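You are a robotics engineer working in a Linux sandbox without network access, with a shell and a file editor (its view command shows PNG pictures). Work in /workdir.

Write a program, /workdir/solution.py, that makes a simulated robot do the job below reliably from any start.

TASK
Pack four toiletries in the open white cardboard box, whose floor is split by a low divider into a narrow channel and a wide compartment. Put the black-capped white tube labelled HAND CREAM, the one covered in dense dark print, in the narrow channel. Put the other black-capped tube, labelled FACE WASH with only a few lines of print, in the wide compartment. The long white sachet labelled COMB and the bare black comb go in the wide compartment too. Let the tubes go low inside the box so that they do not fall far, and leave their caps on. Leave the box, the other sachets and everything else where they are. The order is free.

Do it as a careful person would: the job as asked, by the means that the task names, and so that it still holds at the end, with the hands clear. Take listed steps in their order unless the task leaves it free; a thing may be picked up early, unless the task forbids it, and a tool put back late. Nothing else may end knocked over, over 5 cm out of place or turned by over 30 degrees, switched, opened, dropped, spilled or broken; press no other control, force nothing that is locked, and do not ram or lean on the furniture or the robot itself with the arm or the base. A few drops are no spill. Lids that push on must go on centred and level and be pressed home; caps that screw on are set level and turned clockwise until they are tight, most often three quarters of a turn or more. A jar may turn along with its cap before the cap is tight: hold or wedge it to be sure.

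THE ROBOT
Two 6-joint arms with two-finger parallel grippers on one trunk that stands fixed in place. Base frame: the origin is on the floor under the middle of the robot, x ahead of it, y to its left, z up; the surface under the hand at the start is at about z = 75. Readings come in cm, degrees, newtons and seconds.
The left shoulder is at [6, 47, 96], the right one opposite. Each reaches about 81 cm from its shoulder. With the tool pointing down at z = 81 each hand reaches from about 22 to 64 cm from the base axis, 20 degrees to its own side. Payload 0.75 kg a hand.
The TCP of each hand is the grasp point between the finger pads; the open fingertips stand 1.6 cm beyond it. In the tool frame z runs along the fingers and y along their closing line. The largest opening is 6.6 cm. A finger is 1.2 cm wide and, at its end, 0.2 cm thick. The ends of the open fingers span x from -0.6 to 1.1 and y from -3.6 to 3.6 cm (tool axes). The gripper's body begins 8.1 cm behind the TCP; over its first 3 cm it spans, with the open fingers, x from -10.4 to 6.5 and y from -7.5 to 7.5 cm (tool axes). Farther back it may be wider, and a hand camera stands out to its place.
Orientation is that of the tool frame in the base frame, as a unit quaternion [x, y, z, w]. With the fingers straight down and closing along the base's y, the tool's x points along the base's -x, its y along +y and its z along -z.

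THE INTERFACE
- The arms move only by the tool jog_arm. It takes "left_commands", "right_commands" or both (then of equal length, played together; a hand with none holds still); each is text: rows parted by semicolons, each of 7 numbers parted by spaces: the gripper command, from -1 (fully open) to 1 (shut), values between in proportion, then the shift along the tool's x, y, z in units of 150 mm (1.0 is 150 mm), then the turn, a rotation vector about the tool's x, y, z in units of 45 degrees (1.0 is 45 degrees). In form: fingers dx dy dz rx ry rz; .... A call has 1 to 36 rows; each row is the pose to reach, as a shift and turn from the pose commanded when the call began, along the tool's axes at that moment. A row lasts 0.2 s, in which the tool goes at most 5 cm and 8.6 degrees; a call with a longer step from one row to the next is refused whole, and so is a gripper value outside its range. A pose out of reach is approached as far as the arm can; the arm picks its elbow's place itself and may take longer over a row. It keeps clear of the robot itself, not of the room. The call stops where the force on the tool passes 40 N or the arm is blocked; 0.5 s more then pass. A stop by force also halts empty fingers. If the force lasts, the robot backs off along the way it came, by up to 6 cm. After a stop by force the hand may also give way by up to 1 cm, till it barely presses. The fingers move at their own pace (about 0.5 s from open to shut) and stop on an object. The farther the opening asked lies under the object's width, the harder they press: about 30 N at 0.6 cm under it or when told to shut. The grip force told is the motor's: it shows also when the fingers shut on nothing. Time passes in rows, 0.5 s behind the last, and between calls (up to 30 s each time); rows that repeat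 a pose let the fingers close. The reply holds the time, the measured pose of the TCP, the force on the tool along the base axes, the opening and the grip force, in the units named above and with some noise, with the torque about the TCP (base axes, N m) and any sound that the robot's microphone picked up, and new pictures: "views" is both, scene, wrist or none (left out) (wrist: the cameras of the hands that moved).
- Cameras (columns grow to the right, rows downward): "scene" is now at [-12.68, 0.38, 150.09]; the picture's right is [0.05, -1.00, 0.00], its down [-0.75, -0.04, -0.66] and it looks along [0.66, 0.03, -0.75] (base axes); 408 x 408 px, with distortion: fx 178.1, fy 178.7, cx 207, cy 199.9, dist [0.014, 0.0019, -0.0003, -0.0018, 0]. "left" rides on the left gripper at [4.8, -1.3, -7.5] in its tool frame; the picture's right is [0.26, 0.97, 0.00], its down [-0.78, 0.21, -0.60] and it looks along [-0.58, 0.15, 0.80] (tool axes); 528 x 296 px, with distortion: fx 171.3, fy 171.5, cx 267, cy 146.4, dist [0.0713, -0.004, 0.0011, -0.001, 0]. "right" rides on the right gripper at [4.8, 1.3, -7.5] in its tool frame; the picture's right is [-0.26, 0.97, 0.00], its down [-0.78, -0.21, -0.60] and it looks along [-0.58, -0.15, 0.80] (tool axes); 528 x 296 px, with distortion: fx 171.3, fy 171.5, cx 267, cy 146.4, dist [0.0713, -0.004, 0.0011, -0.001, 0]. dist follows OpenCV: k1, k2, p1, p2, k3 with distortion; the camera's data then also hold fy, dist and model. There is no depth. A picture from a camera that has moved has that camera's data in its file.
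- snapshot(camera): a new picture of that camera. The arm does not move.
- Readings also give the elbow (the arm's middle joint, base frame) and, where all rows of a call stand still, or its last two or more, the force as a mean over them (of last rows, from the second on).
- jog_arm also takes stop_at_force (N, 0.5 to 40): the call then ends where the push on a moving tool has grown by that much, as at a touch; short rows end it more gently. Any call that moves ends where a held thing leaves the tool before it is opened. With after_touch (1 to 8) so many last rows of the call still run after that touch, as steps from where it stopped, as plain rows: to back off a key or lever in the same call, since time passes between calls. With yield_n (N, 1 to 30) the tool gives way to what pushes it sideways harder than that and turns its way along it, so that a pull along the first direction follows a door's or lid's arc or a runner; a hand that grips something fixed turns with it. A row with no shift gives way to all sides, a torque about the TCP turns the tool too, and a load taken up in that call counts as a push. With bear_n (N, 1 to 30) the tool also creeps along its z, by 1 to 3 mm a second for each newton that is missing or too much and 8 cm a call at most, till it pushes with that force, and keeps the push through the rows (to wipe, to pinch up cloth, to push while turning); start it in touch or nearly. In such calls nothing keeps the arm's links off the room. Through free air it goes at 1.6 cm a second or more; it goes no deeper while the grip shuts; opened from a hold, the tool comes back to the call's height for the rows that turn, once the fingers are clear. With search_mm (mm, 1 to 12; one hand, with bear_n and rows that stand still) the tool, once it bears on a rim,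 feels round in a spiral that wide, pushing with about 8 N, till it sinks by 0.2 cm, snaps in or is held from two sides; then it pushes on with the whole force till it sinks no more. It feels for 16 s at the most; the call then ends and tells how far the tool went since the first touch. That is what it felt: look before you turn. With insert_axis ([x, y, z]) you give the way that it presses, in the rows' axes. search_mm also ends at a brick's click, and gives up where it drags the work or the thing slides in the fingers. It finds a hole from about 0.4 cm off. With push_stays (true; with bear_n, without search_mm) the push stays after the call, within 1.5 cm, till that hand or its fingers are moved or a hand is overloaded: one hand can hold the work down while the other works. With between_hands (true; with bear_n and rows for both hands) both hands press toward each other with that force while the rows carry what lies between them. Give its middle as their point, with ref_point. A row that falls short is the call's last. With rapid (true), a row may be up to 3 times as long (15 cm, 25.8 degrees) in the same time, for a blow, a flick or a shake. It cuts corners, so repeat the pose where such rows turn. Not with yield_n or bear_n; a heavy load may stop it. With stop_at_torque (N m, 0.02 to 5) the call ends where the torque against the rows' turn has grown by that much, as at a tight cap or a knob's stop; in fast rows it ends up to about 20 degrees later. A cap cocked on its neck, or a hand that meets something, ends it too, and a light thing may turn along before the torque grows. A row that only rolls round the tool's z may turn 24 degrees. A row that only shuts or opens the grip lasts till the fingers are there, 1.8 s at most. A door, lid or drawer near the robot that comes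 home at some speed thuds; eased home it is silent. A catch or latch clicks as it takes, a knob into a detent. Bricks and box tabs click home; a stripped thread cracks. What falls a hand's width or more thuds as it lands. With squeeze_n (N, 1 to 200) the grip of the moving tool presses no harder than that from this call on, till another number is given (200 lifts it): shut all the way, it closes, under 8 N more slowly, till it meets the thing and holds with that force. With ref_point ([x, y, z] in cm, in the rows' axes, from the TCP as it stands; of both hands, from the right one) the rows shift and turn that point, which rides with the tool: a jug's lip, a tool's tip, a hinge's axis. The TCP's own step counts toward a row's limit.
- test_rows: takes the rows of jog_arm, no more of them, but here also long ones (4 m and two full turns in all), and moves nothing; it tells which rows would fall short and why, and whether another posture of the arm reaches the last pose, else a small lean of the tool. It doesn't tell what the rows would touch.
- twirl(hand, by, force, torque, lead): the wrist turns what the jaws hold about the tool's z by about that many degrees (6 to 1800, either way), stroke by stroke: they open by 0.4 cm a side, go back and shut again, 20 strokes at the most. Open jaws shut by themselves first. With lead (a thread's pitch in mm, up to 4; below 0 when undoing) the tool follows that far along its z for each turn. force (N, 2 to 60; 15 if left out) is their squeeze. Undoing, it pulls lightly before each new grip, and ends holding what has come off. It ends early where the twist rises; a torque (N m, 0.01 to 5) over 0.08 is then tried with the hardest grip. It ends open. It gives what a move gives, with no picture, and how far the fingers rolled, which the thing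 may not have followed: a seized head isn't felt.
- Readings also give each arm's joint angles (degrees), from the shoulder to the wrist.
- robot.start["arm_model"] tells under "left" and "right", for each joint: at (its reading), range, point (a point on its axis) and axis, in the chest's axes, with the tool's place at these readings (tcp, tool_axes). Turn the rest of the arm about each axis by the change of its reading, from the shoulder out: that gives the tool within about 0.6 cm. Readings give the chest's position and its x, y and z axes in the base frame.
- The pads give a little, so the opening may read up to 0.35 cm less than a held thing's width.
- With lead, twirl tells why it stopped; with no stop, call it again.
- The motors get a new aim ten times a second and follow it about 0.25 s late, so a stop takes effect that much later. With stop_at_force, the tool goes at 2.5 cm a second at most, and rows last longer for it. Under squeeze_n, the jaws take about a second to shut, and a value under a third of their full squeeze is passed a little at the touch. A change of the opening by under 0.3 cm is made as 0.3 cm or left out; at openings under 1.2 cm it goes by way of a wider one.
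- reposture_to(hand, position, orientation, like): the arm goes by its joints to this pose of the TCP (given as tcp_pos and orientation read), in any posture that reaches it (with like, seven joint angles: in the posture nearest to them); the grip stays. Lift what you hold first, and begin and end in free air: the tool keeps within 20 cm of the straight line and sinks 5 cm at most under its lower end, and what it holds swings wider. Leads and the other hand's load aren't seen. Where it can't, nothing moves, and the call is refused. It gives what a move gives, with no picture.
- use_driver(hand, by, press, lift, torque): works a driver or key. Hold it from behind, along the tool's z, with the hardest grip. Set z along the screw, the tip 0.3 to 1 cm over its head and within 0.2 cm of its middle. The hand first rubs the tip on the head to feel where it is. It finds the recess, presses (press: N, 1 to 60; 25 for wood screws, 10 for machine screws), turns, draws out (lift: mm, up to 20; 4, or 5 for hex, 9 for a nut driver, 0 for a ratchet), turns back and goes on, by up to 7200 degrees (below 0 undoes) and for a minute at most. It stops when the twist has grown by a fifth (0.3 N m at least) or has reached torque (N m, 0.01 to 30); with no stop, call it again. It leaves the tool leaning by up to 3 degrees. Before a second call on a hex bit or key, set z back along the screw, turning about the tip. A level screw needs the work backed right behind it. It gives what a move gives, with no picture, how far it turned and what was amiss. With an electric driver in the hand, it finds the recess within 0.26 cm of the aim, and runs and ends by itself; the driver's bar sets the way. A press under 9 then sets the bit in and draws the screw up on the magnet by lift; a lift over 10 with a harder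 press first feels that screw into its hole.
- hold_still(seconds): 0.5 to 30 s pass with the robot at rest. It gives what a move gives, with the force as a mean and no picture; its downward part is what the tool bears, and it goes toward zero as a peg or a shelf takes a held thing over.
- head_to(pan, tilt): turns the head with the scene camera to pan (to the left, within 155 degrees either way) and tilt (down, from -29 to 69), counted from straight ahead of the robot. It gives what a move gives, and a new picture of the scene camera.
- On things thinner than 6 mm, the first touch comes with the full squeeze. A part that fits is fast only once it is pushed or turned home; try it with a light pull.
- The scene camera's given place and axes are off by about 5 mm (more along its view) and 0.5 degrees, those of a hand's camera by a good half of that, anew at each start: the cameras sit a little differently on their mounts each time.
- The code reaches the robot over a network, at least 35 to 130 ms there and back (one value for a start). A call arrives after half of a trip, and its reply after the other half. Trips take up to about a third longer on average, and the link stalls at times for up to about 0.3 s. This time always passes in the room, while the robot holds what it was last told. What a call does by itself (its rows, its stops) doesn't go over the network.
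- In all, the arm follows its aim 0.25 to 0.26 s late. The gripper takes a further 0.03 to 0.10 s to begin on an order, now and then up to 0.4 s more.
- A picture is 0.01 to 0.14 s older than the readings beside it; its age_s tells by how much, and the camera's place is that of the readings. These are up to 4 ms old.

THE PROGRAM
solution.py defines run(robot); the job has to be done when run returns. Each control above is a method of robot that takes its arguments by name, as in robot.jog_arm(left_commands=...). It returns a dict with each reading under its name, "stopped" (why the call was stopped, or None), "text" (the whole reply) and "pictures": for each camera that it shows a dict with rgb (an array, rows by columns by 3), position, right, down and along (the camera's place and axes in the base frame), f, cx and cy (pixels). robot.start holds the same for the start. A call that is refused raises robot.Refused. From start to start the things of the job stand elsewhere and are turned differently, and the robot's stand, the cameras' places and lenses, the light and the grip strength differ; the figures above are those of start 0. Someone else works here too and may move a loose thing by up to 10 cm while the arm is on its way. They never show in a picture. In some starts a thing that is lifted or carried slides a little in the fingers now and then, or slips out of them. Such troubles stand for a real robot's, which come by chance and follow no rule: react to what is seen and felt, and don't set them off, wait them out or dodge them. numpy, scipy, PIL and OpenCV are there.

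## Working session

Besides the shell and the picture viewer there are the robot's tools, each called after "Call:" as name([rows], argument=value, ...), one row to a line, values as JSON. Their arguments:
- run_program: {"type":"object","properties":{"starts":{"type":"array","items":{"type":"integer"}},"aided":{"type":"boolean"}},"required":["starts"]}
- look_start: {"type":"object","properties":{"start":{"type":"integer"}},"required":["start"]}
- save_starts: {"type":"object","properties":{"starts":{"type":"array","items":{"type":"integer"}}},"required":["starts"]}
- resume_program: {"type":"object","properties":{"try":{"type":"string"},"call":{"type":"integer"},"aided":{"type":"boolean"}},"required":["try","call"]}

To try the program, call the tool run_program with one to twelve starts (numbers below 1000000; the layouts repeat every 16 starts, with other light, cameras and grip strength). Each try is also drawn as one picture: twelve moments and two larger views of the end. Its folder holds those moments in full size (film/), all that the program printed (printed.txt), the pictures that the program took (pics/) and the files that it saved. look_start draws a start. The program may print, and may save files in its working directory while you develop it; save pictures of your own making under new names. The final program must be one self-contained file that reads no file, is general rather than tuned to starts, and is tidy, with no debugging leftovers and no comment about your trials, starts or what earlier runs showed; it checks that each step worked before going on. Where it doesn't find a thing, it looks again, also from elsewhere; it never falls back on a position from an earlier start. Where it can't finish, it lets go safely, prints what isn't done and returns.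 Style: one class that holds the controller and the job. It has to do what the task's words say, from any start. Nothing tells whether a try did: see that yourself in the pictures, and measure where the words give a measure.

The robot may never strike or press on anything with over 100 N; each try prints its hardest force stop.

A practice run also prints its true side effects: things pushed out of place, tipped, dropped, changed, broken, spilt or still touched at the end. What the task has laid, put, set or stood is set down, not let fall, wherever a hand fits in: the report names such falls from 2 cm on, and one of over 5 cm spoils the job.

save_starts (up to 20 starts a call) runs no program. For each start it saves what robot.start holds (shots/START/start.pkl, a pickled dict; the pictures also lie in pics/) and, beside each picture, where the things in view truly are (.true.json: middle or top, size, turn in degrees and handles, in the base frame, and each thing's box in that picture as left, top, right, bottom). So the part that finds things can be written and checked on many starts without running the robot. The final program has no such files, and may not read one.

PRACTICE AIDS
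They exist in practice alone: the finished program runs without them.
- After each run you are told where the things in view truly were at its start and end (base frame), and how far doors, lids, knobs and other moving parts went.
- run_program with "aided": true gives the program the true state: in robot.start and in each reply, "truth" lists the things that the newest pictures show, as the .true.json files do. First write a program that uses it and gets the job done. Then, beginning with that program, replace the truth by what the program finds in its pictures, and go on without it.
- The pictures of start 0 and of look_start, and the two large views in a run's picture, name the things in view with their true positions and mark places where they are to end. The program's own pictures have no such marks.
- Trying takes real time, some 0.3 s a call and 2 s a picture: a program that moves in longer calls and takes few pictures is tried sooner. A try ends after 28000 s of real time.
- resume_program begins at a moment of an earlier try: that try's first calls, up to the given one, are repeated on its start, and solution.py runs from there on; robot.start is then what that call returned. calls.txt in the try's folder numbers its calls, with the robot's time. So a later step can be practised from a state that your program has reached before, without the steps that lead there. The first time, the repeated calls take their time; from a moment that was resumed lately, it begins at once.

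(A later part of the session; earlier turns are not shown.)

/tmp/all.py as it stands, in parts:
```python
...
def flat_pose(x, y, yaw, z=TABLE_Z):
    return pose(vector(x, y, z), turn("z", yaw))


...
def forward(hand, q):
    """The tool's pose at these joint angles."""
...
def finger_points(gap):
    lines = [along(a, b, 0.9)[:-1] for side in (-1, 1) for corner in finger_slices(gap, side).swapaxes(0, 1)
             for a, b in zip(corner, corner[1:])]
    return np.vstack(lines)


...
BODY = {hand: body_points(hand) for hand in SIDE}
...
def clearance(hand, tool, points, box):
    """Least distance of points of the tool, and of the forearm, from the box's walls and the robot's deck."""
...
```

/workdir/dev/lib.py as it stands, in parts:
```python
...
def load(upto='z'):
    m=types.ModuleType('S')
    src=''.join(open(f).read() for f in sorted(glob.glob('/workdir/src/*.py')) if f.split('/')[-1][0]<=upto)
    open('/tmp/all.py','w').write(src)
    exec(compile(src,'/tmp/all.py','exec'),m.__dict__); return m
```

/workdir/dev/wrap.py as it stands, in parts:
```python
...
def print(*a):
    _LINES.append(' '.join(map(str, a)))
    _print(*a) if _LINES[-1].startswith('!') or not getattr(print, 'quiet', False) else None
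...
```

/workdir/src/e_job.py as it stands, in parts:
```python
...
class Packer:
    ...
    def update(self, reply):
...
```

```bash
cd /workdir; cat src/e_job.py
```

```text
# ---------------------------------------------------------------- the controller and the job

# Prior spreads (cm, degrees) of the six numbers that are estimated for each of these.
SPREAD = {"left joints": (1.2, 1.2, 1.5, 3.5, 2.5, 3), "left": (0.2, 0.2, 0.2, 0.5, 0.5, 0.5),
          "right joints": (1.2, 1.2, 1.5, 3.5, 2.5, 3), "right": (0.2, 0.2, 0.2, 0.5, 0.5, 0.5),
          "scene": (0.7, 0.7, 0.7, 0.5, 0.5, 0.5), "box": (1.5, 1.5, 0.02, 0.05, 0.05, 3),
          **{name: (1.5, 1.5, 0.05, 0.5, 0.5, 5) for name in KIND}}
PART = {key: slice(6 * i, 6 * i + 6) for i, key in enumerate(SPREAD)}
IN_HAND = (0.6, 0.15, 0.4, 4, 7, 3)
IN_BOX = (1.2, 0.8, 0.4, 6, 6, 5)
# How far, in degrees, friction makes each joint trail its command when it turns up and down.
LAG_UP = np.array([0.25, 0.55, 0.45, 0.3, 0.4, 0.3])
LAG_DOWN = np.array([-0.25, -1.0, -0.55, -0.3, -0.4, -0.3])
SQUEEZE = {"tube": 16, "sachet": 12, "comb": 20}
PRESS = {"tube": -0.1, "sachet": 0.2, "comb": 0.3}
FOUND = {"tube": 0.66, "sachet": 0.78, "comb": 0.78}


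class Setback(Exception):
    """A step did not work; the thing is looked for anew."""


class Packer:
    """Finds the box and the four things, and packs them one by one under the eye of the hand cameras.

    One Kalman filter holds the errors of the joint readings and of the scene camera, and the poses of the box and
    the things. Every picture updates it by a fit of known outlines.
    """

    def __init__(self, robot):
        self.robot = robot
        self.now = dict(robot.start)
        self.pictures = dict(robot.start["pictures"])
        self.command = {}
        self.fingers = dict.fromkeys(SIDE, -1.0)
        self.parked = dict.fromkeys(SIDE, False)
        self.mounts = {hand: [] for hand in SIDE}
        self.calibrated = set()
        self.x = np.zeros(6 * len(SPREAD))
        self.cov = np.diag(np.concatenate(list(SPREAD.values())) ** 2)
        self.base = {}
        self.holder = {}
        self.packed = []

    # ------------------------------------------------------------ what is known

    def reading(self, hand):
        return pose(self.now[f"{hand}_tcp_pos"], Rotation.from_quat(self.now[f"{hand}_orientation"]).as_matrix())

    def angles(self, hand):
        return np.delete(self.now[f"{hand}_joint angles"], 2).astype(float)

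    def gap(self, hand):
        return self.now[f"{hand}_finger_gap"]

    def tool(self, hand, x=None):
        """Where the tool truly is."""
        x, q = self.x if x is None else x, self.angles(hand)
        error = difference(forward(hand, q + x[PART[f"{hand} joints"]]), forward(hand, q))
        return nudged(self.reading(hand), error + x[PART[hand]])

    def mount(self, hand):
        shift = np.median(self.mounts[hand], 0) if self.mounts[hand] else np.zeros(3)
        return pose(shift) @ self.pictures[hand]["mount"]

    def eye(self, camera, x=None):
        x = self.x if x is None else x
        if camera == "scene":
            return nudged(camera_pose(self.pictures[camera]), x[PART[camera]])
        return self.tool(camera, x) @ self.mount(camera)

    def where(self, name, x=None):
        x = self.x if x is None else x
        here = nudged(self.base[name], x[PART[name]])
        return self.tool(self.holder[name], x) @ here if name in self.holder else here

    def grip(self, name):
        """The tool in the frame of the thing that it holds."""
        return inv(nudged(self.base[name], self.x[PART[name]]))

    def solids(self, names):
        return [(self.where(name), HULLS[KIND[name]].min(0), HULLS[KIND[name]].max(0)) for name in names]

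    def others(self, name):
        return [other for other in KIND if other != name and other in self.base]

    def suppose(self, name, here, spread=None):
        """Start the estimate of a pose afresh."""
        part = PART[name]
        self.base[name], self.x[part] = here, 0
        self.cov[part], self.cov[:, part] = 0, 0
        self.cov[part, part] = np.diag(np.square(SPREAD[name] if spread is None else spread))

    def doubt(self, key, spread):
        self.cov[PART[key], PART[key]] += np.diag(np.square(spread))

    # ------------------------------------------------------------ seeing

    def look(self, camera):
        if camera == "scene":
            self.pictures[camera] = self.robot.snapshot(camera=camera)["pictures"][camera]
            return
        self.send(camera, [self.command[camera]], views="wrist")
        picture = self.pictures[camera] = dict(self.now["pictures"][camera])
        picture["mount"] = inv(self.reading(camera)) @ camera_pose(picture)
        if self.gap(camera) > 3.5 and camera not in self.holder.values() and len(self.mounts[camera]) < 9:
            edges = finger_edges(self.gap(camera))
            shift, _, support = register(picture, lambda eye: edges, lambda x: inv(pose(x) @ picture["mount"]),
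                                         [0.25] * 3, search=16)
            if support > 0.5:
                self.mounts[camera].append(shift)

    def cover(self, camera, name):
        """The part of a picture where the fingers or a held thing hide the named one."""
        picture = self.pictures[camera]
        if camera == "scene":
            return np.zeros(picture["rgb"].shape[:2], np.float32)
        mask = finger_mask(picture, self.mount(camera), self.gap(camera))
        for held, hand in self.holder.items():
            if hand == camera and held != name:
                mask = np.maximum(mask, thing_mask(picture, inv(self.eye(camera)) @ self.where(held), KIND[held]))
        return mask

    def fit(self, camera, name):
        """Fit a thing's outline to the last picture: the support, and the estimates that would follow."""
        def to_camera(x):
            return inv(self.eye(camera, x)) @ self.where(name, x)

        def model(eye):
            if name == "box":
                return box_model(eye)
            edges, to_box = outline(KIND[name], eye), inv(self.where("box")) @ self.where(name)
            return edges[~hidden(apply(to_box, edges[:, :3]), apply(to_box, [eye])[0], WALLS + BLOCKS * (name in self.packed))]

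        here, slope = to_camera(self.x), np.zeros((6, len(self.x)))
        for key in {camera, f"{camera} joints", name} & set(PART):
            for i in range(len(self.x))[PART[key]]:
                slope[:, i] = difference(to_camera(self.x + 0.01 * np.eye(len(self.x))[i]), here) / 0.01
        gain = self.cov @ slope.T @ np.linalg.inv(np.linalg.cholesky(slope @ self.cov @ slope.T)).T
        z, information, support = register(self.pictures[camera], model, lambda z: to_camera(self.x + gain @ z),
                                           np.ones(6), self.cover(camera, name), 9 if camera == "scene" else 40)
        cov = self.cov - gain @ (np.eye(6) - np.linalg.inv(information)) @ gain.T
        return support * (z @ z < 30), self.x + gain @ z, cov

    def observe(self, camera, name, needed=0.6):
        support, x, cov = self.fit(camera, name)
        if support >= needed:
            self.x, self.cov = x, cov
        return support >= needed

    def observe_any(self, camera, name, poses, spread=None, needed=0.6):
        """Of several supposed poses of a thing, go on with the one that fits best."""
        fits = []
        for here in poses:
            self.suppose(name, here, spread)
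            fits.append(self.fit(camera, name))
        best = int(np.argmax([fit[0] for fit in fits]))
        self.suppose(name, poses[best], spread)
        if fits[best][0] >= needed:
            self.x, self.cov = fits[best][1:]
        return fits[best][0] >= needed

    def view(self, hand, targets, distance):
        """Take a picture of these points with the hand's camera."""
        goal = plan_view(hand, self.pictures[hand], self.mount(hand), targets, distance, self.where("box"),
                         self.angles(hand))[1]
        self.fingers[hand] = -1.0
        self.travel(hand, goal)
        self.look(hand)

    # ------------------------------------------------------------ moving

    def update(self, reply):
        before = {hand: self.angles(hand) for hand in SIDE}
        self.now.update(reply)
        for hand in SIDE:
            keep, part = np.exp(-np.abs(self.angles(hand) - before[hand]).max() / 40), PART[hand]
            self.x[part] *= keep
            self.cov[part] *= keep
            self.cov[:, part] *= keep
            self.doubt(hand, np.multiply(SPREAD[hand], np.sqrt(1 - keep ** 2)))

    def restart(self, hand):
        """After a stop the commanded pose is unknown: command the present one."""
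        self.update(self.robot.reposture_to(hand=hand, position=list(self.now[f"{hand}_tcp_pos"]),
                                            orientation=list(self.now[f"{hand}_orientation"]),
                                            like=list(self.now[f"{hand}_joint angles"])))
        self.command[hand] = self.angles(hand)

    def send(self, hand, aims, pace=1.0, **options):
        """Command a series of joint angles, in rows that the arm accepts."""
        series, last = [], self.command[hand]
        for aim in aims:
            step = difference(forward(hand, aim), forward(hand, last))
            count = int(max(np.linalg.norm(step[:3]) / 4, np.linalg.norm(step[3:]) / 7) / pace) + 1
            series += list(np.linspace(last, aim, count + 1)[1:])
            last = aim
        for first in range(0, len(series), 36):
            batch = np.array(series[first:first + 36])
            steps = inv(forward(hand, self.command[hand])) @ forward(hand, batch)
            rows = np.c_[np.full(len(batch), self.fingers[hand]), steps[:, :3, 3] / 15,
                         Rotation.from_matrix(steps[:, :3, :3]).as_rotvec(degrees=True) / 45]
            text = "; ".join(" ".join(f"{value:.6f}" for value in row) for row in rows)
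            self.update(self.robot.jog_arm(**{f"{hand}_commands": text}, **options))
            self.command[hand] = batch[-1]
            if self.now["stopped"] or "out of reach" in self.now["text"]:
                reason = self.now["stopped"] or "out of reach"
                self.restart(hand)
                raise Setback(f"the {hand} arm stopped: {reason}")

    def needed_angles(self, hand, goal):
        """The joint readings at which the tool truly is at the goal."""
        return joints(hand, nudged(goal, -self.x[PART[hand]])) - self.x[PART[f"{hand} joints"]]

    def drive(self, hand, path, pace=1.0):
        """Move the tool through true poses, leading each joint by its friction."""
        last, aims = self.angles(hand), []
        lead = np.clip(self.command[hand] - last, 2 * LAG_DOWN, 2 * LAG_UP)
        for goal in path:
            q = self.needed_angles(hand, goal)
            lead = np.where(q > last + 0.08, np.maximum(lead, LAG_UP), np.where(q < last - 0.08, np.minimum(lead, LAG_DOWN), lead))
            aims.append(np.maximum(q + lead, JOINT_LOW - (0, 0, 0, 0, 8, 8)))
            last = q
        self.parked[hand] = False
        self.send(hand, aims, pace)

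    def glide(self, hand, goal, pace=0.5):
        """Move the tool straight to a pose nearby."""
        start = self.tool(hand)
        step = difference(goal, start)
        count = int(max(np.linalg.norm(step[:3]) / 3.5, np.linalg.norm(step[3:]) / 6) / pace) + 1
        self.drive(hand, [raised(hand, nudged(start, step * (k + 1) / count), 0) for k in range(count - 1)] + [goal])

    def settle(self, hand, goal, tolerance=0.12, tries=4):
        for _ in range(tries):
            miss = difference(goal, self.tool(hand))
            if np.linalg.norm(miss[:3]) < tolerance and np.linalg.norm(miss[3:]) < 8 * tolerance:
                break
            self.glide(hand, goal)

    def carried_points(self, hand):
        loads = [apply(inv(self.grip(name)), HULLS[KIND[name]]) for name in self.holder if self.holder[name] == hand]
        return np.vstack([finger_points(OPEN)[::2], BODY[hand], *loads])

    def travel(self, hand, goal):
        """Rise as far as is needed to cross over to the goal, and come down on it."""
        for other in SIDE:
            if other != hand:
                self.park(other)
        start, points, box = self.tool(hand), self.carried_points(hand), self.where("box")
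        routes = []
        for level in min(start[2, 3], goal[2, 3]) + np.arange(0, 34, 3):
            up, down = excess(level - start[2, 3]), excess(level - goal[2, 3])
            a, b = joints(hand, raised(hand, start, up)), joints(hand, raised(hand, goal, down))
            cross = forward(hand, np.linspace(a, b, int(np.abs(a - b).max() / 3) + 2))
            room = min(clearance(hand, cross, points, box).min(), apply(cross, points)[..., 2].min() - TABLE_Z - 1.5)
            routes.append((min(room, 2.5) - 0.001 * level, up, cross, down))
            if room >= 2.5:
                break
        _, up, cross, down = max(routes, key=lambda route: route[0])
        self.drive(hand, [*(raised(hand, start, height) for height in np.arange(2, up, 2)), *cross,
                          *(raised(hand, goal, height) for height in np.arange(0, down, 2)[::-1])])

    def parking_pose(self, hand):
        return pose((27, 45 * SIDE[hand], 105), DOWN)

    def park(self, hand):
        if not self.parked[hand]:
            self.parked[hand] = True
            self.travel(hand, self.parking_pose(hand))
            self.parked[hand] = True

    def open_to(self, hand, gap):
        self.fingers[hand] = float(np.clip(1 - 2 * gap / OPEN, -1, 1))
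        self.send(hand, [self.command[hand]] * 2)

    # ------------------------------------------------------------ finding

    def begin(self):
        """Take both arms out of the scene camera's way."""
        for hand in SIDE:
            self.pictures[hand] = dict(self.pictures[hand], mount=inv(self.reading(hand)) @ camera_pose(self.pictures[hand]))
        for hand in SIDE:
            goal = self.parking_pose(hand)
            self.command[hand] = joints(hand, goal)
            self.update(self.robot.reposture_to(hand=hand, position=goal[:3, 3].tolist(), orientation=[0, 1, 0, 0],
                                                like=np.insert(self.command[hand], 2, 0).tolist()))
            self.parked[hand] = True
        self.update(self.robot.head_to(pan=2, tilt=50))
        self.pictures["scene"] = self.now["pictures"]["scene"]

    def find_box(self):
        rim = BOX_EDGES[BOX_EDGES[:, 2] == RIM][::2]
        foot = edge_points([(np.r_[-BOX_OUT, 0], np.r_[BOX_OUT * (-1, 1), 0], (1, 0, 0), 0, 1)], 1.4)
        score, x, y, yaw = search(self.pictures["scene"], inv(flat_pose(0, 0, 0)) @ self.eye("scene"),
                                  np.vstack([rim, foot]), (38, -28), (82, 38), np.arange(-45, 46, 3.0))[0]
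        if score < 0.1 or not self.observe_any("scene", "box", [flat_pose(x, y, yaw + half) for half in (0, 180)], needed=0.45):
            raise Setback("the box is not to be seen")

    def on_table(self, camera, kind):
        """Poses at which a picture shows such a thing on the table, the clearest first."""
        picture, box = self.pictures[camera], self.where("box")
        blocked = np.maximum(self.cover(camera, None), box_mask(picture, inv(self.eye(camera)) @ box))
        matches = search(picture, inv(flat_pose(0, 0, 0)) @ self.eye(camera), outline(kind, np.array([0, 0, 100.0]))[::2],
                         (DECK_X + 2, box[1, 3] - 42), (box[0, 3] + 10, box[1, 3] + 42), np.arange(0, 360, 5.0), blocked)
        return [flat_pose(*match[1:]) for match in matches if match[0] > FOUND[kind]]

    def calibrate(self, hand):
        """Learn the arm's joint errors from two views of the box."""
        if hand in self.calibrated:
            return
        box = self.where("box")
        for targets, distance in ((BOX_EDGES[BOX_EDGES[:, 2] == RIM][::12, :3], 32), (BOX_EDGES[BOX_EDGES[:, 2] < 3][::12, :3], 28)):
            self.view(hand, apply(box, targets), distance)
            if self.observe(hand, "box"):
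                self.calibrated.add(hand)
        if hand not in self.calibrated:
            raise Setback("the box is not where it was")

    def nearer_hand(self, name):
        return min(SIDE, key=lambda hand: np.linalg.norm(shoulder(hand) - self.where(name)[:3, 3]) - 12 * (hand == "left"))

    def inspect(self, name):
        """Look at a thing from close by."""
        hand, here = self.nearer_hand(name), self.where(name)
        self.calibrate(hand)
        self.view(hand, apply(here, HULLS[KIND[name]]), 19)
        self.observe(hand, "box")
        if not self.observe_any(hand, name, [here, here @ pose(rotation=turn("z", 180))]):
            raise Setback(f"the {name} is not where it was")
        return hand

    def survey(self):
        self.find_box()
        tubes = self.on_table("scene", "tube")
        self.suppose("hand cream", tubes[0])
        self.suppose("face wash", tubes[1])
        for name in ("sachet", "comb"):
            self.suppose(name, self.on_table("scene", name)[0])
        prints = []
        for name in ("hand cream", "face wash"):
            hand = self.inspect(name)
            prints.append((print_share(self.pictures[hand], inv(self.eye(hand)) @ self.where(name)), self.where(name)))
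        print([round(p[0], 3) for p in prints])
        for name, (_, here) in zip(("face wash", "hand cream"), sorted(prints, key=lambda entry: entry[0])):
            self.suppose(name, here)

    # ------------------------------------------------------------ handling

    def pick(self, hand, name, grip):
        kind = KIND[name]
        self.calibrate(hand)
        self.fingers[hand] = float(1 - 2 * pick_gap(kind) / OPEN)
        self.travel(hand, raised(hand, self.where(name) @ grip_pose(kind, *grip), 9))
        for height in (4, 1.5):
            self.look(hand)
            self.doubt(name, (0.4, 0.4, 0, 0, 0, 2))
            if not self.observe(hand, name):
                raise Setback(f"the {name} is not where it was")
            goal = self.where(name) @ grip_pose(kind, *grip)
            self.settle(hand, raised(hand, goal, height), 0.4 if height > 2 else 0.12)
        self.settle(hand, raised(hand, goal, -PRESS[kind]), tries=2)
        self.fingers[hand] = 1.0
        self.send(hand, [self.command[hand]] * 3, squeeze_n=SQUEEZE[kind])
        if abs(self.gap(hand) - width_at(kind, grip[0]) + 0.1) > 0.6:
            self.open_to(hand, pick_gap(kind))
            raise Setback(f"the fingers missed the {name}")
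        self.holder[name] = hand
        self.suppose(name, inv(grip_pose(kind, *grip)), IN_HAND)
        self.glide(hand, raised(hand, goal, 6))
        self.look(hand)
        self.check_hold(hand, name)

    def check_hold(self, hand, name):
        self.doubt(name, np.multiply(IN_HAND, 0.5))
        if self.gap(hand) < 1.2:
            raise Setback(f"the {name} slipped out")
        self.observe(hand, name)

    def release(self, hand, name, spread):
        here = self.where(name)
        self.open_to(hand, self.gap(hand) + 1.0)
        del self.holder[name]
        self.suppose(name, here, spread)

    def put_down(self, hand, name, there):
        goal = there @ self.grip(name)
        self.travel(hand, raised(hand, goal, 5))
        self.settle(hand, raised(hand, goal, 1.2), 0.3)
        self.settle(hand, goal, 0.2, 2)
        self.release(hand, name, None)
        self.suppose(name, there)
        self.glide(hand, raised(hand, goal, 8))

    def lay(self, hand, name, place):
        kind = KIND[name]

        def replan(place):
            box, packed = self.where("box"), self.solids(self.packed)
            cost, place = plan_place(hand, name, self.grip(name), box, packed, place)
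            print(name, "cost", round(cost, 2), np.round(place, 1))
            return place, lay_pose(kind, box, packed, *place)[0] @ self.grip(name)

        place, goal = replan(place)
        self.travel(hand, raised(hand, goal, 17))
        for height in (7, 1.5):
            self.look(hand)
            self.check_hold(hand, name)
            self.observe(hand, "box")
            place, goal = replan(place)
            self.settle(hand, raised(hand, goal, height + 8 * (height > 2)), 0.5)
            self.settle(hand, raised(hand, goal, height), 0.2)
        self.settle(hand, goal, 0.15, 3)
        self.release(hand, name, IN_BOX)
        self.suppose(name, lay_pose(kind, self.where("box"), self.solids(self.packed), *place[:3], 0, 0, 0)[0], IN_BOX)
        self.packed.append(name)
        self.glide(hand, raised(hand, goal, 10))
        self.look(hand)
        self.observe(hand, "box")
        self.observe(hand, name)

    def pack(self, name):
        kind = KIND[name]
        if kind != "tube":
            self.inspect(name)
        box, solids, packed = self.where("box"), self.solids(self.others(name)), self.solids(self.packed)
        plans = {hand: plan_packing(hand, name, self.where(name), box, solids, packed) for hand in SIDE}
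        hand = min(plans, key=lambda hand: plans[hand][0])
        cost, grip, place = plans[hand]
        print(name, hand, round(cost, 2), np.round(grip, 1), np.round(place, 1))
        if cost > 3:
            ideal = {hand: plan_packing(hand, name, None, box, solids, packed) for hand in SIDE}
            taker = min(ideal, key=lambda hand: ideal[hand][0])
            if ideal[taker][0] + 1 < cost:
                relays = {giver: plan_relay(giver, taker, kind, self.where(name), grip_pose(kind, *ideal[taker][1]), box, solids)
                          for giver in SIDE}
                giver = min(relays, key=lambda hand: relays[hand][0])
                print("relay", giver, taker, ideal[taker][0], relays[giver][:2], relays[giver][2][:2, 3], yaw_of(relays[giver][2]))
                if relays[giver][0] + ideal[taker][0] + 0.5 < cost:
                    self.pick(giver, name, relays[giver][1])
                    self.put_down(giver, name, relays[giver][2])
                    hand, (cost, grip, place) = taker, ideal[taker]
        self.pick(hand, name, grip)
        self.lay(hand, name, place)

    def run(self):
        self.begin()
        self.survey()
        for name in COMPARTMENT:
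            try:
                self.pack(name)
            except Setback as setback:
                print(setback)
                for hand in SIDE:
                    self.open_to(hand, OPEN)
                self.holder.clear()
                self.base.pop(name)
        for hand in SIDE:
            self.park(hand)


def run(robot):
    Packer(robot).run()
```

```bash
cd /workdir; cat dev/lib.py dev/wrap.py dev/build.sh; cat > dev/e1.py <<'E'
import sys; sys.path.insert(0,'dev')
import lib, pickle, numpy as np
S=lib.load('d'); globals().update(S if isinstance(S,dict) else vars(S))
np.set_printoptions(precision=2,suppress=True,linewidth=200)
out=pickle.load(open('runs/008_start1/exp.pkl','rb'))
box=flat_pose(56.2,10,-3)
pts=np.vstack([finger_points(6.6),BODY['left']])
for i,(j,q,r) in enumerate(out):
    qq=np.delete(r['left_joint angles'],2)
    T=forward('left',qq)
    c=clearance('left',T,pts,box)
    if j=='re' or i%8==0: print(i,j,qq,T[:3,3],round(float(c),1),r['left_force'])
E
python dev/e1.py
```

```text
import glob,types,sys
def load(upto='z'):
    m=types.ModuleType('S')
    src=''.join(open(f).read() for f in sorted(glob.glob('/workdir/src/*.py')) if f.split('/')[-1][0]<=upto)
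    open('/tmp/all.py','w').write(src)
    exec(compile(src,'/tmp/all.py','exec'),m.__dict__); return m


# ================= development wrapper
import pickle, time, traceback, sys


class _Log:
    def __init__(s, robot):
        s._r = robot; s.start = robot.start; s.Refused = robot.Refused; s.log = [('start', {}, robot.start)]
    def __getattr__(s, name):
        def call(**k):
            r = getattr(s._r, name)(**k)
            e = dict(r)
            if 'pictures' in r:
                e['pictures'] = {c: {**p, 'rgb': None} for c, p in r['pictures'].items()}
            s.log.append((name, k, e))
            return r
        return call


_print = print
_LINES = []
def print(*a):
    _LINES.append(' '.join(map(str, a)))
    _print(*a) if _LINES[-1].startswith('!') or not getattr(print, 'quiet', False) else None
def _note(*a):
    _LINES.append(' '.join(map(str, a)))


class _Dev(Packer):
    TRUE = {'hand cream': 'hand cream tube', 'face wash': 'face wash tube', 'sachet': 'comb sachet', 'comb': 'comb', 'box': 'white box'}
    def __init__(s, robot):
        super().__init__(robot); s.ov = {}; s.moves = []; s.npic = {}
    def n(s): return len(s.robot.log) - 1
    def look(s, camera):
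        super().look(camera); s.npic[camera] = s.n()
    def fit(s, camera, name):
        sup, x, cov = super().fit(camera, name)
        p = s.pictures[camera]; key = (s.npic.get(camera, 0), camera)
        if key not in s.ov:
            s.ov[key] = cv2.resize((255 * (p['rgb'][:, :, ::-1] / 255.) ** .7).astype(np.uint8), None, fx=2, fy=2, interpolation=cv2.INTER_CUBIC)
            cv2.putText(s.ov[key], str(key[0]), (8, 580), 0, 1.2, (0, 255, 255), 2)
        T = inv(s.eye(camera, x)) @ s.where(name, x)
        E = box_model(inv(T)[:3, 3]) if name == 'box' else outline(KIND[name], inv(T)[:3, 3])
        uv, ok = project(p, apply(T, E[:, :3])); ok &= sample(s.cover(camera, name), uv)[:, 0] < .5
        for q in uv[ok]:
            cv2.circle(s.ov[key], tuple(np.rint((q * 2 + .5) * 16).astype(int)), 26, (0, 0, 255) if sup < .6 else (255, 128, 0) if name == 'box' else (0, 255, 0), -1, cv2.LINE_AA, 4)
        W = s.where(name, x)
        t = [t for t in s.now.get('truth', []) if t['name'] == s.TRUE[name]]
        c = apply(W, [(0, 0, {'tube': .9, 'sachet': .45, 'comb': .2}.get(KIND.get(name), 7.5))])[0]
        rel = difference(inv(s.eye(camera, x)) @ W, inv(s.eye(camera)) @ s.where(name))
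        _note('  [%d] fit %s %s sup %.2f n %d' % (s.n(), camera, name, sup, ok.sum()), 'at', np.round(c, 2), round(yaw_of(W), 1),
              'moved %.2f %.1f' % (np.linalg.norm(rel[:3]), np.linalg.norm(rel[3:])),
              ('err %s tilt %s' % (np.round(c - t[0]['centre'], 2), t[0].get('tilt'))) if t else '', ('hand %s' % np.round(x[PART[name]], 1)) if name in s.holder else '')
        return sup, x, cov
    def send(s, hand, aims, *a, **k):
        q0 = s.angles(hand); c0 = s.command[hand]
        try:
            super().send(hand, aims, *a, **k)
        finally:
            s.moves.append((hand, q0, c0, np.array(aims), s.angles(hand), s.n()))
    def settle(s, hand, goal, *a, **k):
        n = s.n(); super().settle(hand, goal, *a, **k)
        _note('  [%d] settle %d calls, goal' % (s.n(), s.n() - n), np.round(goal[:3, 3], 1), 'miss', np.round(difference(s.tool(hand), goal), 2), 'F', s.now[hand + '_force'], 'gap', s.gap(hand), s.now[hand + '_grasp_force'])


def run(robot):
    np.set_printoptions(suppress=True, linewidth=200)
    log = _Log(robot); d = _Dev(log); t0 = time.process_time(); print.quiet = True
    try:
        d.run()
    except Exception:
        _note(traceback.format_exc()); _print('! CRASH', traceback.format_exc()[-600:])
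    _note('offsets', np.round(d.x[PART['left joints']], 1), np.round(d.x[PART['right joints']], 1), 'cpu %.0f' % (time.process_time() - t0))
    open('notes.txt', 'w').write('\n'.join(_LINES) + '\n')
    pickle.dump({'log': log.log, 'moves': d.moves}, open('log.pkl', 'wb'))
    for (n, c), im in d.ov.items():
        cv2.imwrite('ov_%03d_%s.jpg' % (n, c), im, [cv2.IMWRITE_JPEG_QUALITY, 85])
#!/bin/bash
cd /workdir
if [ "$1" = final ]; then cat src/*.py > solution.py; else cat src/*.py dev/wrap.py > solution.py; fi
python3 -c "import ast;ast.parse(open('solution.py').read())" && wc -l solution.py
0 re [15.4 62.6 27.6  0.5 61.1 14.8] [72.45 28.54 86.89] -0.1 [-33.4, 8.1, -0.5]
8 1 [15.1 60.1 29.2  0.3 59.9 14.5] [72.79 28.88 89.  ] 1.4 [37.5, -10.5, -1.0]
16 1 [15.1 62.  29.   0.3 59.9 14.8] [72.59 28.94 86.84] -0.2 [-14.9, 3.0, 3.1]
24 2 [15.  61.6 31.1  0.3 59.2 15.3] [72.24 29.16 85.99] -0.9 [34.2, -9.5, 6.5]
32 2 [15.  61.7 28.7  0.  59.8 14.8] [72.81 29.1  87.43] 0.2 [21.0, -5.7, 3.1]
40 4 [15.1 61.8 29.2  0.  60.7 15.1] [72.35 29.1  86.81] -0.2 [-27.0, 6.6, -2.5]
48 4 [15.1 61.7 29.2 -0.2 59.3 15.1] [72.79 29.04 87.17] 0.1 [5.0, -0.5, 1.3]
56 0 [15.5 61.7 29.5  0.1 59.7 15. ] [72.43 28.55 86.89] -0.2 [-19.7, 6.2, -2.8]
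64 0 [14.8 61.7 30.   0.3 59.6 14.9] [72.51 29.33 86.56] -0.4 [-3.2, -1.1, -0.8]
67 re [14.8 58.3 37.5  0.2 54.8 15.2] [72.03 29.5  86.26] -0.8 [34.1, -7.8, 6.6]
72 1 [14.8 57.8 37.7  0.2 55.9 14.9] [71.71 29.58 86.53] -0.7 [-1.1, 1.5, -8.6]
80 1 [14.9 55.5 38.8  0.2 54.8 14.7] [71.96 29.39 88.69] 0.7 [-10.5, 2.7, 1.4]
88 2 [15.  57.6 38.5 -0.2 55.4 15.1] [71.59 29.49 86.3 ] -0.9 [-10.3, 2.9, -1.9]
96 2 [14.9 57.4 38.8  0.1 55.7 14.9] [71.43 29.56 86.28] -0.9 [-12.6, 4.1, -2.0]
104 2 [14.9 57.4 38.2  0.1 54.9 15. ] [71.88 29.44 86.83] -0.5 [25.8, -5.9, 1.8]
112 4 [14.9 57.4 38.2 -0.1 56.  15.1] [71.57 29.58 86.64] -0.6 [-2.3, 1.1, -0.9]
120 4 [14.9 57.4 38.4 -0.1 54.4 14.9] [71.97 29.48 86.78] -0.6 [6.4, -1.4, -1.2]
128 0 [14.9 57.4 38.3  0.  55.2 14.8] [71.76 29.5  86.71] -0.6 [2.5, -1.8, -0.4]
136 3 [14.9 57.4 37.8  1.  55.7 14.7] [71.71 29.22 86.97] -0.2 [-14.4, 3.8, -2.5]
144 3 [14.9 57.4 37.7 -0.2 55.7 14.8] [71.84 29.54 87.04] -0.3 [-4.6, 1.2, -0.7]
152 5 [14.9 57.4 37.8  0.  55.6 15.1] [71.82 29.49 86.99] -0.3 [20.6, -5.8, 3.3]
158 re [14.7 49.6 54.6 -0.1 46.2 15.4] [69.52 30.36 86.18] -0.4 [29.4, -6.0, 6.8]
160 1 [14.8 49.6 54.9 -0.1 46.7 15. ] [69.21 30.32 85.89] -0.5 [6.6, -0.6, -3.2]
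168 1 [14.9 47.  54.9  0.  46.7 15.1] [69.56 30.09 88.86] 0.3 [1.0, 0.6, -2.0]
176 1 [14.9 49.3 54.9  0.1 47.  14.8] [69.13 30.18 86.18] -0.5 [-6.2, 1.4, 3.7]
184 2 [14.8 49.  56.7  0.1 46.8 14.6] [68.5  30.46 85.35] -0.4 [18.9, -4.4, 3.5]
192 2 [14.9 49.1 53.1  0.1 47.  14.9] [69.9  29.97 87.64] -0.1 [-18.3, 5.4, -4.4]
200 4 [14.9 49.  54.5 -0.1 48.8 15.1] [68.83 30.31 86.49] -0.4 [-17.2, 4.5, -2.0]
208 4 [14.9 49.  54.7 -0.1 45.6 14.9] [69.69 30.08 86.9 ] -0.4 [12.3, -3.3, 2.4]
216 0 [15.6 49.  54.9 -0.1 46.6 14.9] [69.1  29.41 86.59] -0.9 [9.9, -3.4, 0.3]
224 0 [14.8 49.  54.7  0.2 47.  14.9] [69.29 30.23 86.66] -0.4 [-13.9, 4.5, -1.5]
225 re [15.  27.5 99.6  0.2 25.6 15.2] [56.44 33.45 84.01] 1.0 [18.0, -5.6, -3.6]
232 1 [ 15.1  23.4 100.    0.1  25.5  14.6] [56.92 33.25 87.54] 2.0 [10.9, -3.0, -7.9]
240 1 [ 15.   24.3 100.3   0.1  25.   14.7] [56.78 33.38 86.62] 2.0 [0.1, -1.5, 4.8]
248 2 [ 15.2  25.8 101.2  -0.4  25.   15.7] [55.96 33.49 84.72] 1.5 [13.6, -4.7, -4.6]
256 2 [ 15.   25.7 100.1   0.4  25.4  14.3] [56.53 33.4  85.39] 1.9 [-5.3, 1.9, -7.3]
264 4 [ 15.1  25.7 100.   -0.5  25.2  15.6] [56.66 33.41 85.49] 1.9 [10.9, -2.1, -4.3]
272 4 [ 14.9  25.7 100.1   0.7  25.4  14.1] [56.55 33.44 85.39] 2.0 [6.9, -3.1, -2.6]
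280 0 [ 15.   25.7 100.2   0.6  24.8  14.3] [56.64 33.34 85.44] 1.9 [7.3, -0.5, -5.2]
288 0 [ 14.6  25.7 100.2   0.   25.3  14.9] [56.61 33.82 85.35] 2.2 [-0.5, -2.6, -5.6]
```

```bash
cd /workdir; cat > dev/e2.py <<'E'
import pickle, numpy as np
np.set_printoptions(precision=1,suppress=True,linewidth=220)
out=pickle.load(open('runs/008_start1/exp.pkl','rb'))
blocks=[];
for j,q,r in out:
    qq=np.delete(r['left_joint angles'],2)
    if j=='re':
        print('RESET',q,'lead',q-qq); continue
    if not blocks or blocks[-1][0]!=j or j=='re':
        if blocks: pass
        blocks.append([j,[]])
    F=np.array(r['left_force']); rad=F[0]*.966-F[1]*.259
    if j in(1,2,4): print(' j',j,'cmd %.1f read %.1f'%(q[j],qq[j]),'lead',(q-qq)[[1,2,4]],'Fr %.0f Fz %.0f'%(rad,F[2]))
E
python dev/e2.py | awk 'NR<=56 || (NR>=110 && NR<=220)' | cut -c1-80
```

```text
RESET [15. 62. 28.  0. 60. 15.] lead [-0.4 -0.6  0.4 -0.5 -1.1  0.2]
 j 1 cmd 61.4 read 62.9 lead [-1.5 -0.1 -0.4] Fr 16 Fz 3
 j 1 cmd 60.8 read 63.0 lead [-2.2  0.1 -0.7] Fr -18 Fz -4
 j 1 cmd 60.2 read 62.8 lead [-2.6 -0.3 -0.1] Fr 37 Fz 1
 j 1 cmd 59.6 read 62.9 lead [-3.3  0.  -0.5] Fr 39 Fz -2
 j 1 cmd 59.0 read 62.2 lead [-3.2 -1.   0.1] Fr 42 Fz -3
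 j 1 cmd 58.4 read 61.4 lead [-3.  -1.1  0.1] Fr 33 Fz -2
 j 1 cmd 57.8 read 61.0 lead [-3.2 -0.9 -0.1] Fr 36 Fz -2
 j 1 cmd 57.2 read 60.1 lead [-2.9 -1.2  0.1] Fr 39 Fz -1
 j 1 cmd 57.8 read 59.8 lead [-2.  -1.6  0.5] Fr 27 Fz -0
 j 1 cmd 58.4 read 60.0 lead [-1.6 -0.6 -0.3] Fr -25 Fz -5
 j 1 cmd 59.0 read 60.0 lead [-1.  -0.7 -0.1] Fr -15 Fz -0
 j 1 cmd 59.6 read 59.9 lead [-0.3 -0.9  0. ] Fr -30 Fz -1
 j 1 cmd 60.2 read 60.2 lead [-0.  -1.1  0.2] Fr 8 Fz 6
 j 1 cmd 60.8 read 60.8 lead [ 0.  -1.1  0.2] Fr -6 Fz 4
 j 1 cmd 61.4 read 61.6 lead [-0.2 -1.2  0.4] Fr -33 Fz -1
 j 1 cmd 62.0 read 62.0 lead [ 0.  -1.   0.1] Fr -15 Fz 3
 j 1 cmd 62.6 read 62.6 lead [ 0.  -0.7  0. ] Fr -6 Fz 4
 j 1 cmd 62.0 read 62.8 lead [-0.8 -0.2 -0.4] Fr -13 Fz 1
 j 1 cmd 61.4 read 62.9 lead [-1.5 -0.1 -0.5] Fr -14 Fz -3
 j 1 cmd 60.8 read 62.6 lead [-1.8 -0.9  0. ] Fr 32 Fz 1
 j 2 cmd 28.5 read 30.1 lead [-1.2 -1.6  0.9] Fr 36 Fz 4
 j 2 cmd 29.0 read 30.6 lead [-1.  -1.6  0.9] Fr 36 Fz 5
 j 2 cmd 29.5 read 30.5 lead [-1.  -1.   0.6] Fr -1 Fz 1
 j 2 cmd 30.0 read 31.1 lead [-0.8 -1.1  0.8] Fr 35 Fz 6
 j 2 cmd 30.5 read 31.2 lead [-0.7 -0.7  0.8] Fr 35 Fz 7
 j 2 cmd 30.0 read 30.9 lead [-0.8 -0.9  0.3] Fr -15 Fz 1
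 j 2 cmd 29.5 read 30.5 lead [-0.8 -1.   0. ] Fr -29 Fz -2
 j 2 cmd 29.0 read 30.4 lead [-0.8 -1.4  0. ] Fr 1 Fz 1
 j 2 cmd 28.5 read 29.8 lead [-0.9 -1.3  0.1] Fr 5 Fz 1
 j 2 cmd 28.0 read 29.3 lead [-0.9 -1.3  0.1] Fr 8 Fz 2
 j 2 cmd 27.5 read 28.3 lead [-1.1 -0.8 -0.4] Fr -22 Fz -2
 j 2 cmd 27.0 read 28.7 lead [-0.9 -1.7  0.2] Fr 22 Fz 3
 j 2 cmd 26.5 read 28.7 lead [-1.  -2.2  0.6] Fr 14 Fz 1
 j 2 cmd 26.0 read 27.7 lead [-1.2 -1.7  0.1] Fr -25 Fz -6
 j 2 cmd 26.5 read 29.0 lead [-0.9 -2.5  1.2] Fr 27 Fz 2
 j 2 cmd 27.0 read 28.5 lead [-1.  -1.5  0.5] Fr 24 Fz 2
 j 2 cmd 27.5 read 29.9 lead [-0.8 -2.4  1.1] Fr 26 Fz 2
 j 2 cmd 28.0 read 29.7 lead [-0.8 -1.7  0.8] Fr 23 Fz 2
 j 4 cmd 60.4 read 59.3 lead [-0.8 -2.   1.1] Fr 16 Fz 1
 j 4 cmd 60.8 read 60.7 lead [-1.  -1.2  0.1] Fr -28 Fz -2
 j 4 cmd 61.2 read 60.5 lead [-0.8 -1.7  0.7] Fr 22 Fz 3
 j 4 cmd 61.6 read 61.0 lead [-1.  -1.6  0.6] Fr -24 Fz -4
 j 4 cmd 61.2 read 61.0 lead [-1.  -1.3  0.2] Fr -6 Fz -0
 j 4 cmd 60.8 read 61.0 lead [-1.  -1.2 -0.2] Fr -19 Fz -2
 j 4 cmd 60.4 read 59.8 lead [-0.8 -1.6  0.6] Fr 22 Fz 3
 j 4 cmd 60.0 read 59.8 lead [-0.9 -1.5  0.2] Fr -15 Fz -2
 j 4 cmd 59.6 read 59.7 lead [-0.9 -1.1 -0.1] Fr 7 Fz 1
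 j 4 cmd 59.2 read 59.3 lead [-0.9 -1.2 -0.1] Fr 5 Fz 1
 j 4 cmd 58.8 read 58.7 lead [-0.9 -1.3  0.1] Fr -1 Fz 0
 j 4 cmd 58.4 read 58.4 lead [-0.9 -1.4  0. ] Fr 13 Fz 2
 j 4 cmd 58.8 read 57.4 lead [-0.8 -2.7  1.4] Fr 10 Fz -1
 j 4 cmd 59.2 read 57.8 lead [-0.8 -2.7  1.4] Fr -7 Fz -4
 j 4 cmd 59.6 read 59.0 lead [-0.9 -2.   0.6] Fr -25 Fz -3
 j 4 cmd 60.0 read 59.0 lead [-0.8 -2.1  1. ] Fr -2 Fz -1
RESET [15. 57. 38.  0. 55. 15.] lead [ 0.2 -1.3  0.5 -0.2  0.2 -0.2]
 j 4 cmd 55.0 read 55.0 lead [-1.6 -0.4  0. ] Fr 3 Fz -2
RESET [15.  48.5 55.   0.  46.5 15. ] lead [ 0.3 -1.1  0.4  0.1  0.3 -0.4]
 j 1 cmd 47.9 read 49.5 lead [-1.6  0.1  0.2] Fr 19 Fz 1
 j 1 cmd 47.3 read 49.6 lead [-2.3  0.1 -0.2] Fr 7 Fz -3
 j 1 cmd 46.7 read 49.6 lead [-2.9  0.1 -0.3] Fr 18 Fz -4
 j 1 cmd 46.1 read 49.4 lead [-3.3  0.1 -0.4] Fr 26 Fz -5
 j 1 cmd 45.5 read 48.8 lead [-3.3  0.1 -0.4] Fr 22 Fz -5
 j 1 cmd 44.9 read 48.3 lead [-3.4  0.1 -0.4] Fr 18 Fz -5
 j 1 cmd 44.3 read 47.8 lead [-3.5  0.1 -0.4] Fr 16 Fz -6
 j 1 cmd 43.7 read 47.0 lead [-3.3  0.1 -0.3] Fr 21 Fz -5
 j 1 cmd 44.3 read 47.0 lead [-2.7  0.  -0.2] Fr 13 Fz -3
 j 1 cmd 44.9 read 47.0 lead [-2.1  0.1 -0.2] Fr 1 Fz -2
 j 1 cmd 45.5 read 47.0 lead [-1.5  0.  -0.2] Fr 12 Fz 2
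 j 1 cmd 46.1 read 46.9 lead [-0.8  0.  -0.2] Fr 11 Fz 5
 j 1 cmd 46.7 read 47.1 lead [-0.4 -0.1  0. ] Fr -0 Fz 5
 j 1 cmd 47.3 read 47.8 lead [-0.5  0.  -0.3] Fr -7 Fz 4
 j 1 cmd 47.9 read 48.4 lead [-0.5 -0.1  0. ] Fr -7 Fz 4
 j 1 cmd 48.5 read 49.1 lead [-0.6 -0.1 -0.2] Fr -21 Fz 2
 j 1 cmd 49.1 read 49.2 lead [-0.1 -0.1 -0.2] Fr -9 Fz 7
 j 1 cmd 48.5 read 49.3 lead [-0.8  0.1 -0.5] Fr -6 Fz 4
 j 1 cmd 47.9 read 49.3 lead [-1.4  0.1 -0.5] Fr 6 Fz 2
 j 1 cmd 47.3 read 49.3 lead [-2.   0.2 -0.6] Fr -0 Fz 0
 j 2 cmd 55.5 read 54.8 lead [-2.   0.7 -0.4] Fr 16 Fz 1
 j 2 cmd 56.0 read 55.3 lead [-1.9  0.7 -0.1] Fr 15 Fz 2
 j 2 cmd 56.5 read 56.0 lead [-1.7  0.5  0. ] Fr 11 Fz -0
 j 2 cmd 57.0 read 56.3 lead [-1.7  0.7 -0.2] Fr 15 Fz 1
 j 2 cmd 57.5 read 56.6 lead [-1.7  0.9 -0.2] Fr 19 Fz 2
 j 2 cmd 57.0 read 56.7 lead [-1.7  0.3 -0.3] Fr 19 Fz 4
 j 2 cmd 56.5 read 56.8 lead [-1.7 -0.3 -0.4] Fr -1 Fz -0
 j 2 cmd 56.0 read 56.2 lead [-1.7 -0.2 -0.5] Fr -18 Fz -4
 j 2 cmd 55.5 read 56.1 lead [-1.7 -0.6 -0.3] Fr -4 Fz -1
 j 2 cmd 55.0 read 55.6 lead [-1.7 -0.6 -0.3] Fr -16 Fz -4
 j 2 cmd 54.5 read 55.0 lead [-1.7 -0.5 -0.4] Fr -16 Fz -3
 j 2 cmd 54.0 read 54.1 lead [-1.7 -0.1 -0.4] Fr -19 Fz -4
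 j 2 cmd 53.5 read 53.7 lead [-1.7 -0.2 -0.2] Fr 4 Fz 0
 j 2 cmd 53.0 read 53.1 lead [-1.8 -0.1 -0.5] Fr -19 Fz -4
 j 2 cmd 53.5 read 53.5 lead [-1.7  0.  -0.1] Fr 19 Fz 2
 j 2 cmd 54.0 read 53.5 lead [-1.7  0.5 -0.4] Fr -3 Fz -0
 j 2 cmd 54.5 read 53.8 lead [-1.7  0.7 -0.4] Fr 14 Fz 2
 j 2 cmd 55.0 read 54.5 lead [-1.7  0.5 -0.3] Fr 16 Fz 3
 j 4 cmd 46.9 read 47.0 lead [-1.7  0.5 -0.1] Fr 3 Fz 0
 j 4 cmd 47.3 read 47.4 lead [-1.7  0.5 -0.1] Fr 2 Fz 0
 j 4 cmd 47.7 read 47.8 lead [-1.7  0.5 -0.1] Fr 5 Fz 1
 j 4 cmd 48.1 read 48.8 lead [-1.7  0.5 -0.7] Fr -18 Fz -2
 j 4 cmd 47.7 read 48.5 lead [-1.7  0.5 -0.8] Fr 6 Fz 2
 j 4 cmd 47.3 read 47.7 lead [-1.7  0.4 -0.4] Fr 17 Fz 3
 j 4 cmd 46.9 read 47.7 lead [-1.7  0.4 -0.8] Fr -15 Fz -2
 j 4 cmd 46.5 read 47.6 lead [-1.7  0.4 -1.1] Fr -13 Fz -1
 j 4 cmd 46.1 read 46.5 lead [-1.7  0.3 -0.4] Fr 14 Fz 3
 j 4 cmd 45.7 read 46.2 lead [-1.7  0.3 -0.5] Fr 12 Fz 3
 j 4 cmd 45.3 read 45.9 lead [-1.7  0.3 -0.6] Fr 12 Fz 2
 j 4 cmd 44.9 read 45.6 lead [-1.7  0.3 -0.7] Fr 13 Fz 2
 j 4 cmd 45.3 read 45.6 lead [-1.7  0.3 -0.3] Fr 17 Fz 2
 j 4 cmd 45.7 read 45.6 lead [-1.7  0.1  0.1] Fr 10 Fz -0
 j 4 cmd 46.1 read 46.0 lead [-1.7  0.1  0.1] Fr 9 Fz -0
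 j 4 cmd 46.5 read 46.5 lead [-1.7  0.2  0. ] Fr -2 Fz -1
RESET [ 15.  25. 100.   0.  25.  15.] lead [ 0.  -2.5  0.4 -0.2 -0.6 -0.2]
 j 1 cmd 24.4 read 27.1 lead [-2.7  0.2 -0.5] Fr 13 Fz -8
 j 1 cmd 23.8 read 26.5 lead [-2.7  0.1 -0.5] Fr 16 Fz -8
 j 1 cmd 23.2 read 25.9 lead [-2.7  0.  -0.2] Fr 15 Fz -7
 j 1 cmd 22.6 read 25.2 lead [-2.6  0.  -0.2] Fr 16 Fz -6
 j 1 cmd 22.0 read 24.6 lead [-2.6  0.  -0.5] Fr 14 Fz -5
 j 1 cmd 21.4 read 24.0 lead [-2.6  0.  -0.5] Fr 16 Fz -5
 j 1 cmd 20.8 read 23.4 lead [-2.6  0.  -0.5] Fr 11 Fz -8
 j 1 cmd 20.2 read 22.8 lead [-2.6  0.  -0.4] Fr 17 Fz -5
 j 1 cmd 20.8 read 22.8 lead [-2.  -0.1 -0.1] Fr 8 Fz -4
 j 1 cmd 21.4 read 22.8 lead [-1.4 -0.1 -0.1] Fr 10 Fz 0
 j 1 cmd 22.0 read 22.8 lead [-0.8 -0.1 -0.1] Fr 4 Fz 2
 j 1 cmd 22.6 read 22.8 lead [-0.2 -0.2 -0.1] Fr -5 Fz 3
 j 1 cmd 23.2 read 23.3 lead [-0.1 -0.2 -0.1] Fr 1 Fz 6
 j 1 cmd 23.8 read 23.8 lead [-0.  -0.2  0. ] Fr 3 Fz 6
 j 1 cmd 24.4 read 24.3 lead [ 0.1 -0.3  0. ] Fr 0 Fz 5
 j 1 cmd 25.0 read 25.0 lead [ 0.  -0.3  0. ] Fr -3 Fz 4
 j 1 cmd 25.6 read 25.7 lead [-0.1 -0.3  0. ] Fr -6 Fz 5
 j 1 cmd 25.0 read 25.8 lead [-0.8 -0.3  0. ] Fr 1 Fz 2
 j 1 cmd 24.4 read 25.8 lead [-1.4 -0.3 -0.2] Fr 9 Fz -2
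 j 1 cmd 23.8 read 25.8 lead [-2.  -0.3 -0.3] Fr 0 Fz -7
 j 2 cmd 100.5 read 100.6 lead [-2.  -0.1  0.1] Fr 18 Fz -3
 j 2 cmd 101.0 read 100.8 lead [-2.   0.2  0.1] Fr 15 Fz -4
 j 2 cmd 101.5 read 101.2 lead [-2.   0.3  0. ] Fr 14 Fz -5
 j 2 cmd 102.0 read 101.8 lead [-2.   0.2  0. ] Fr 14 Fz -4
 j 2 cmd 102.5 read 102.2 lead [-2.   0.3  0. ] Fr 15 Fz -5
 j 2 cmd 102.0 read 102.2 lead [-1.9 -0.2 -0.2] Fr 11 Fz -3
 j 2 cmd 101.5 read 102.2 lead [-1.9 -0.7 -0.2] Fr 2 Fz -5
 j 2 cmd 101.0 read 102.0 lead [-1.9 -1.  -0.2] Fr -3 Fz -5
 j 2 cmd 100.5 read 101.1 lead [-1.9 -0.6 -0.4] Fr -5 Fz -6
 j 2 cmd 100.0 read 100.8 lead [-1.9 -0.8 -0.4] Fr -6 Fz -6
 j 2 cmd 99.5 read 100.1 lead [-1.9 -0.6 -0.4] Fr -6 Fz -7
 j 2 cmd 99.0 read 99.8 lead [-1.9 -0.8 -0.4] Fr -3 Fz -5
 j 2 cmd 98.5 read 99.4 lead [-1.9 -0.9 -0.4] Fr -4 Fz -5
 j 2 cmd 98.0 read 98.7 lead [-1.9 -0.7 -0.4] Fr -6 Fz -8
 j 2 cmd 98.5 read 98.7 lead [-1.9 -0.2 -0.1] Fr 17 Fz -3
 j 2 cmd 99.0 read 99.0 lead [-1.9  0.   0. ] Fr 14 Fz -4
 j 2 cmd 99.5 read 99.5 lead [-1.9  0.   0. ] Fr 13 Fz -3
 j 2 cmd 100.0 read 100.0 lead [-1.9  0.   0. ] Fr 17 Fz -2
 j 4 cmd 25.4 read 25.2 lead [-1.9  0.   0.2] Fr 11 Fz -4
 j 4 cmd 25.8 read 25.7 lead [-1.9  0.   0.1] Fr 9 Fz -4
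 j 4 cmd 26.2 read 26.0 lead [-1.9  0.   0.2] Fr 11 Fz -5
 j 4 cmd 26.6 read 26.8 lead [-1.9 -0.1 -0.2] Fr 2 Fz -6
 j 4 cmd 26.2 read 26.8 lead [-1.9 -0.1 -0.6] Fr 2 Fz -3
 j 4 cmd 25.8 read 26.3 lead [-1.9 -0.1 -0.5] Fr 10 Fz -2
 j 4 cmd 25.4 read 25.8 lead [-1.9 -0.1 -0.4] Fr 12 Fz -1
 j 4 cmd 25.0 read 25.7 lead [-1.9 -0.1 -0.7] Fr 4 Fz -4
 j 4 cmd 24.6 read 25.4 lead [-1.9 -0.1 -0.8] Fr 7 Fz -3
 j 4 cmd 24.2 read 25.0 lead [-1.9 -0.1 -0.8] Fr 9 Fz -4
 j 4 cmd 23.8 read 24.5 lead [-1.9 -0.1 -0.7] Fr 11 Fz -3
 j 4 cmd 23.4 read 24.0 lead [-1.9 -0.1 -0.6] Fr 10 Fz -3
 j 4 cmd 23.8 read 23.7 lead [-1.9 -0.2  0.1] Fr 15 Fz -2
 j 4 cmd 24.2 read 23.9 lead [-1.9 -0.2  0.3] Fr 11 Fz -5
 j 4 cmd 24.6 read 24.4 lead [-1.9 -0.2  0.2] Fr 8 Fz -5
 j 4 cmd 25.0 read 24.6 lead [-1.9 -0.2  0.4] Fr 13 Fz -5
```

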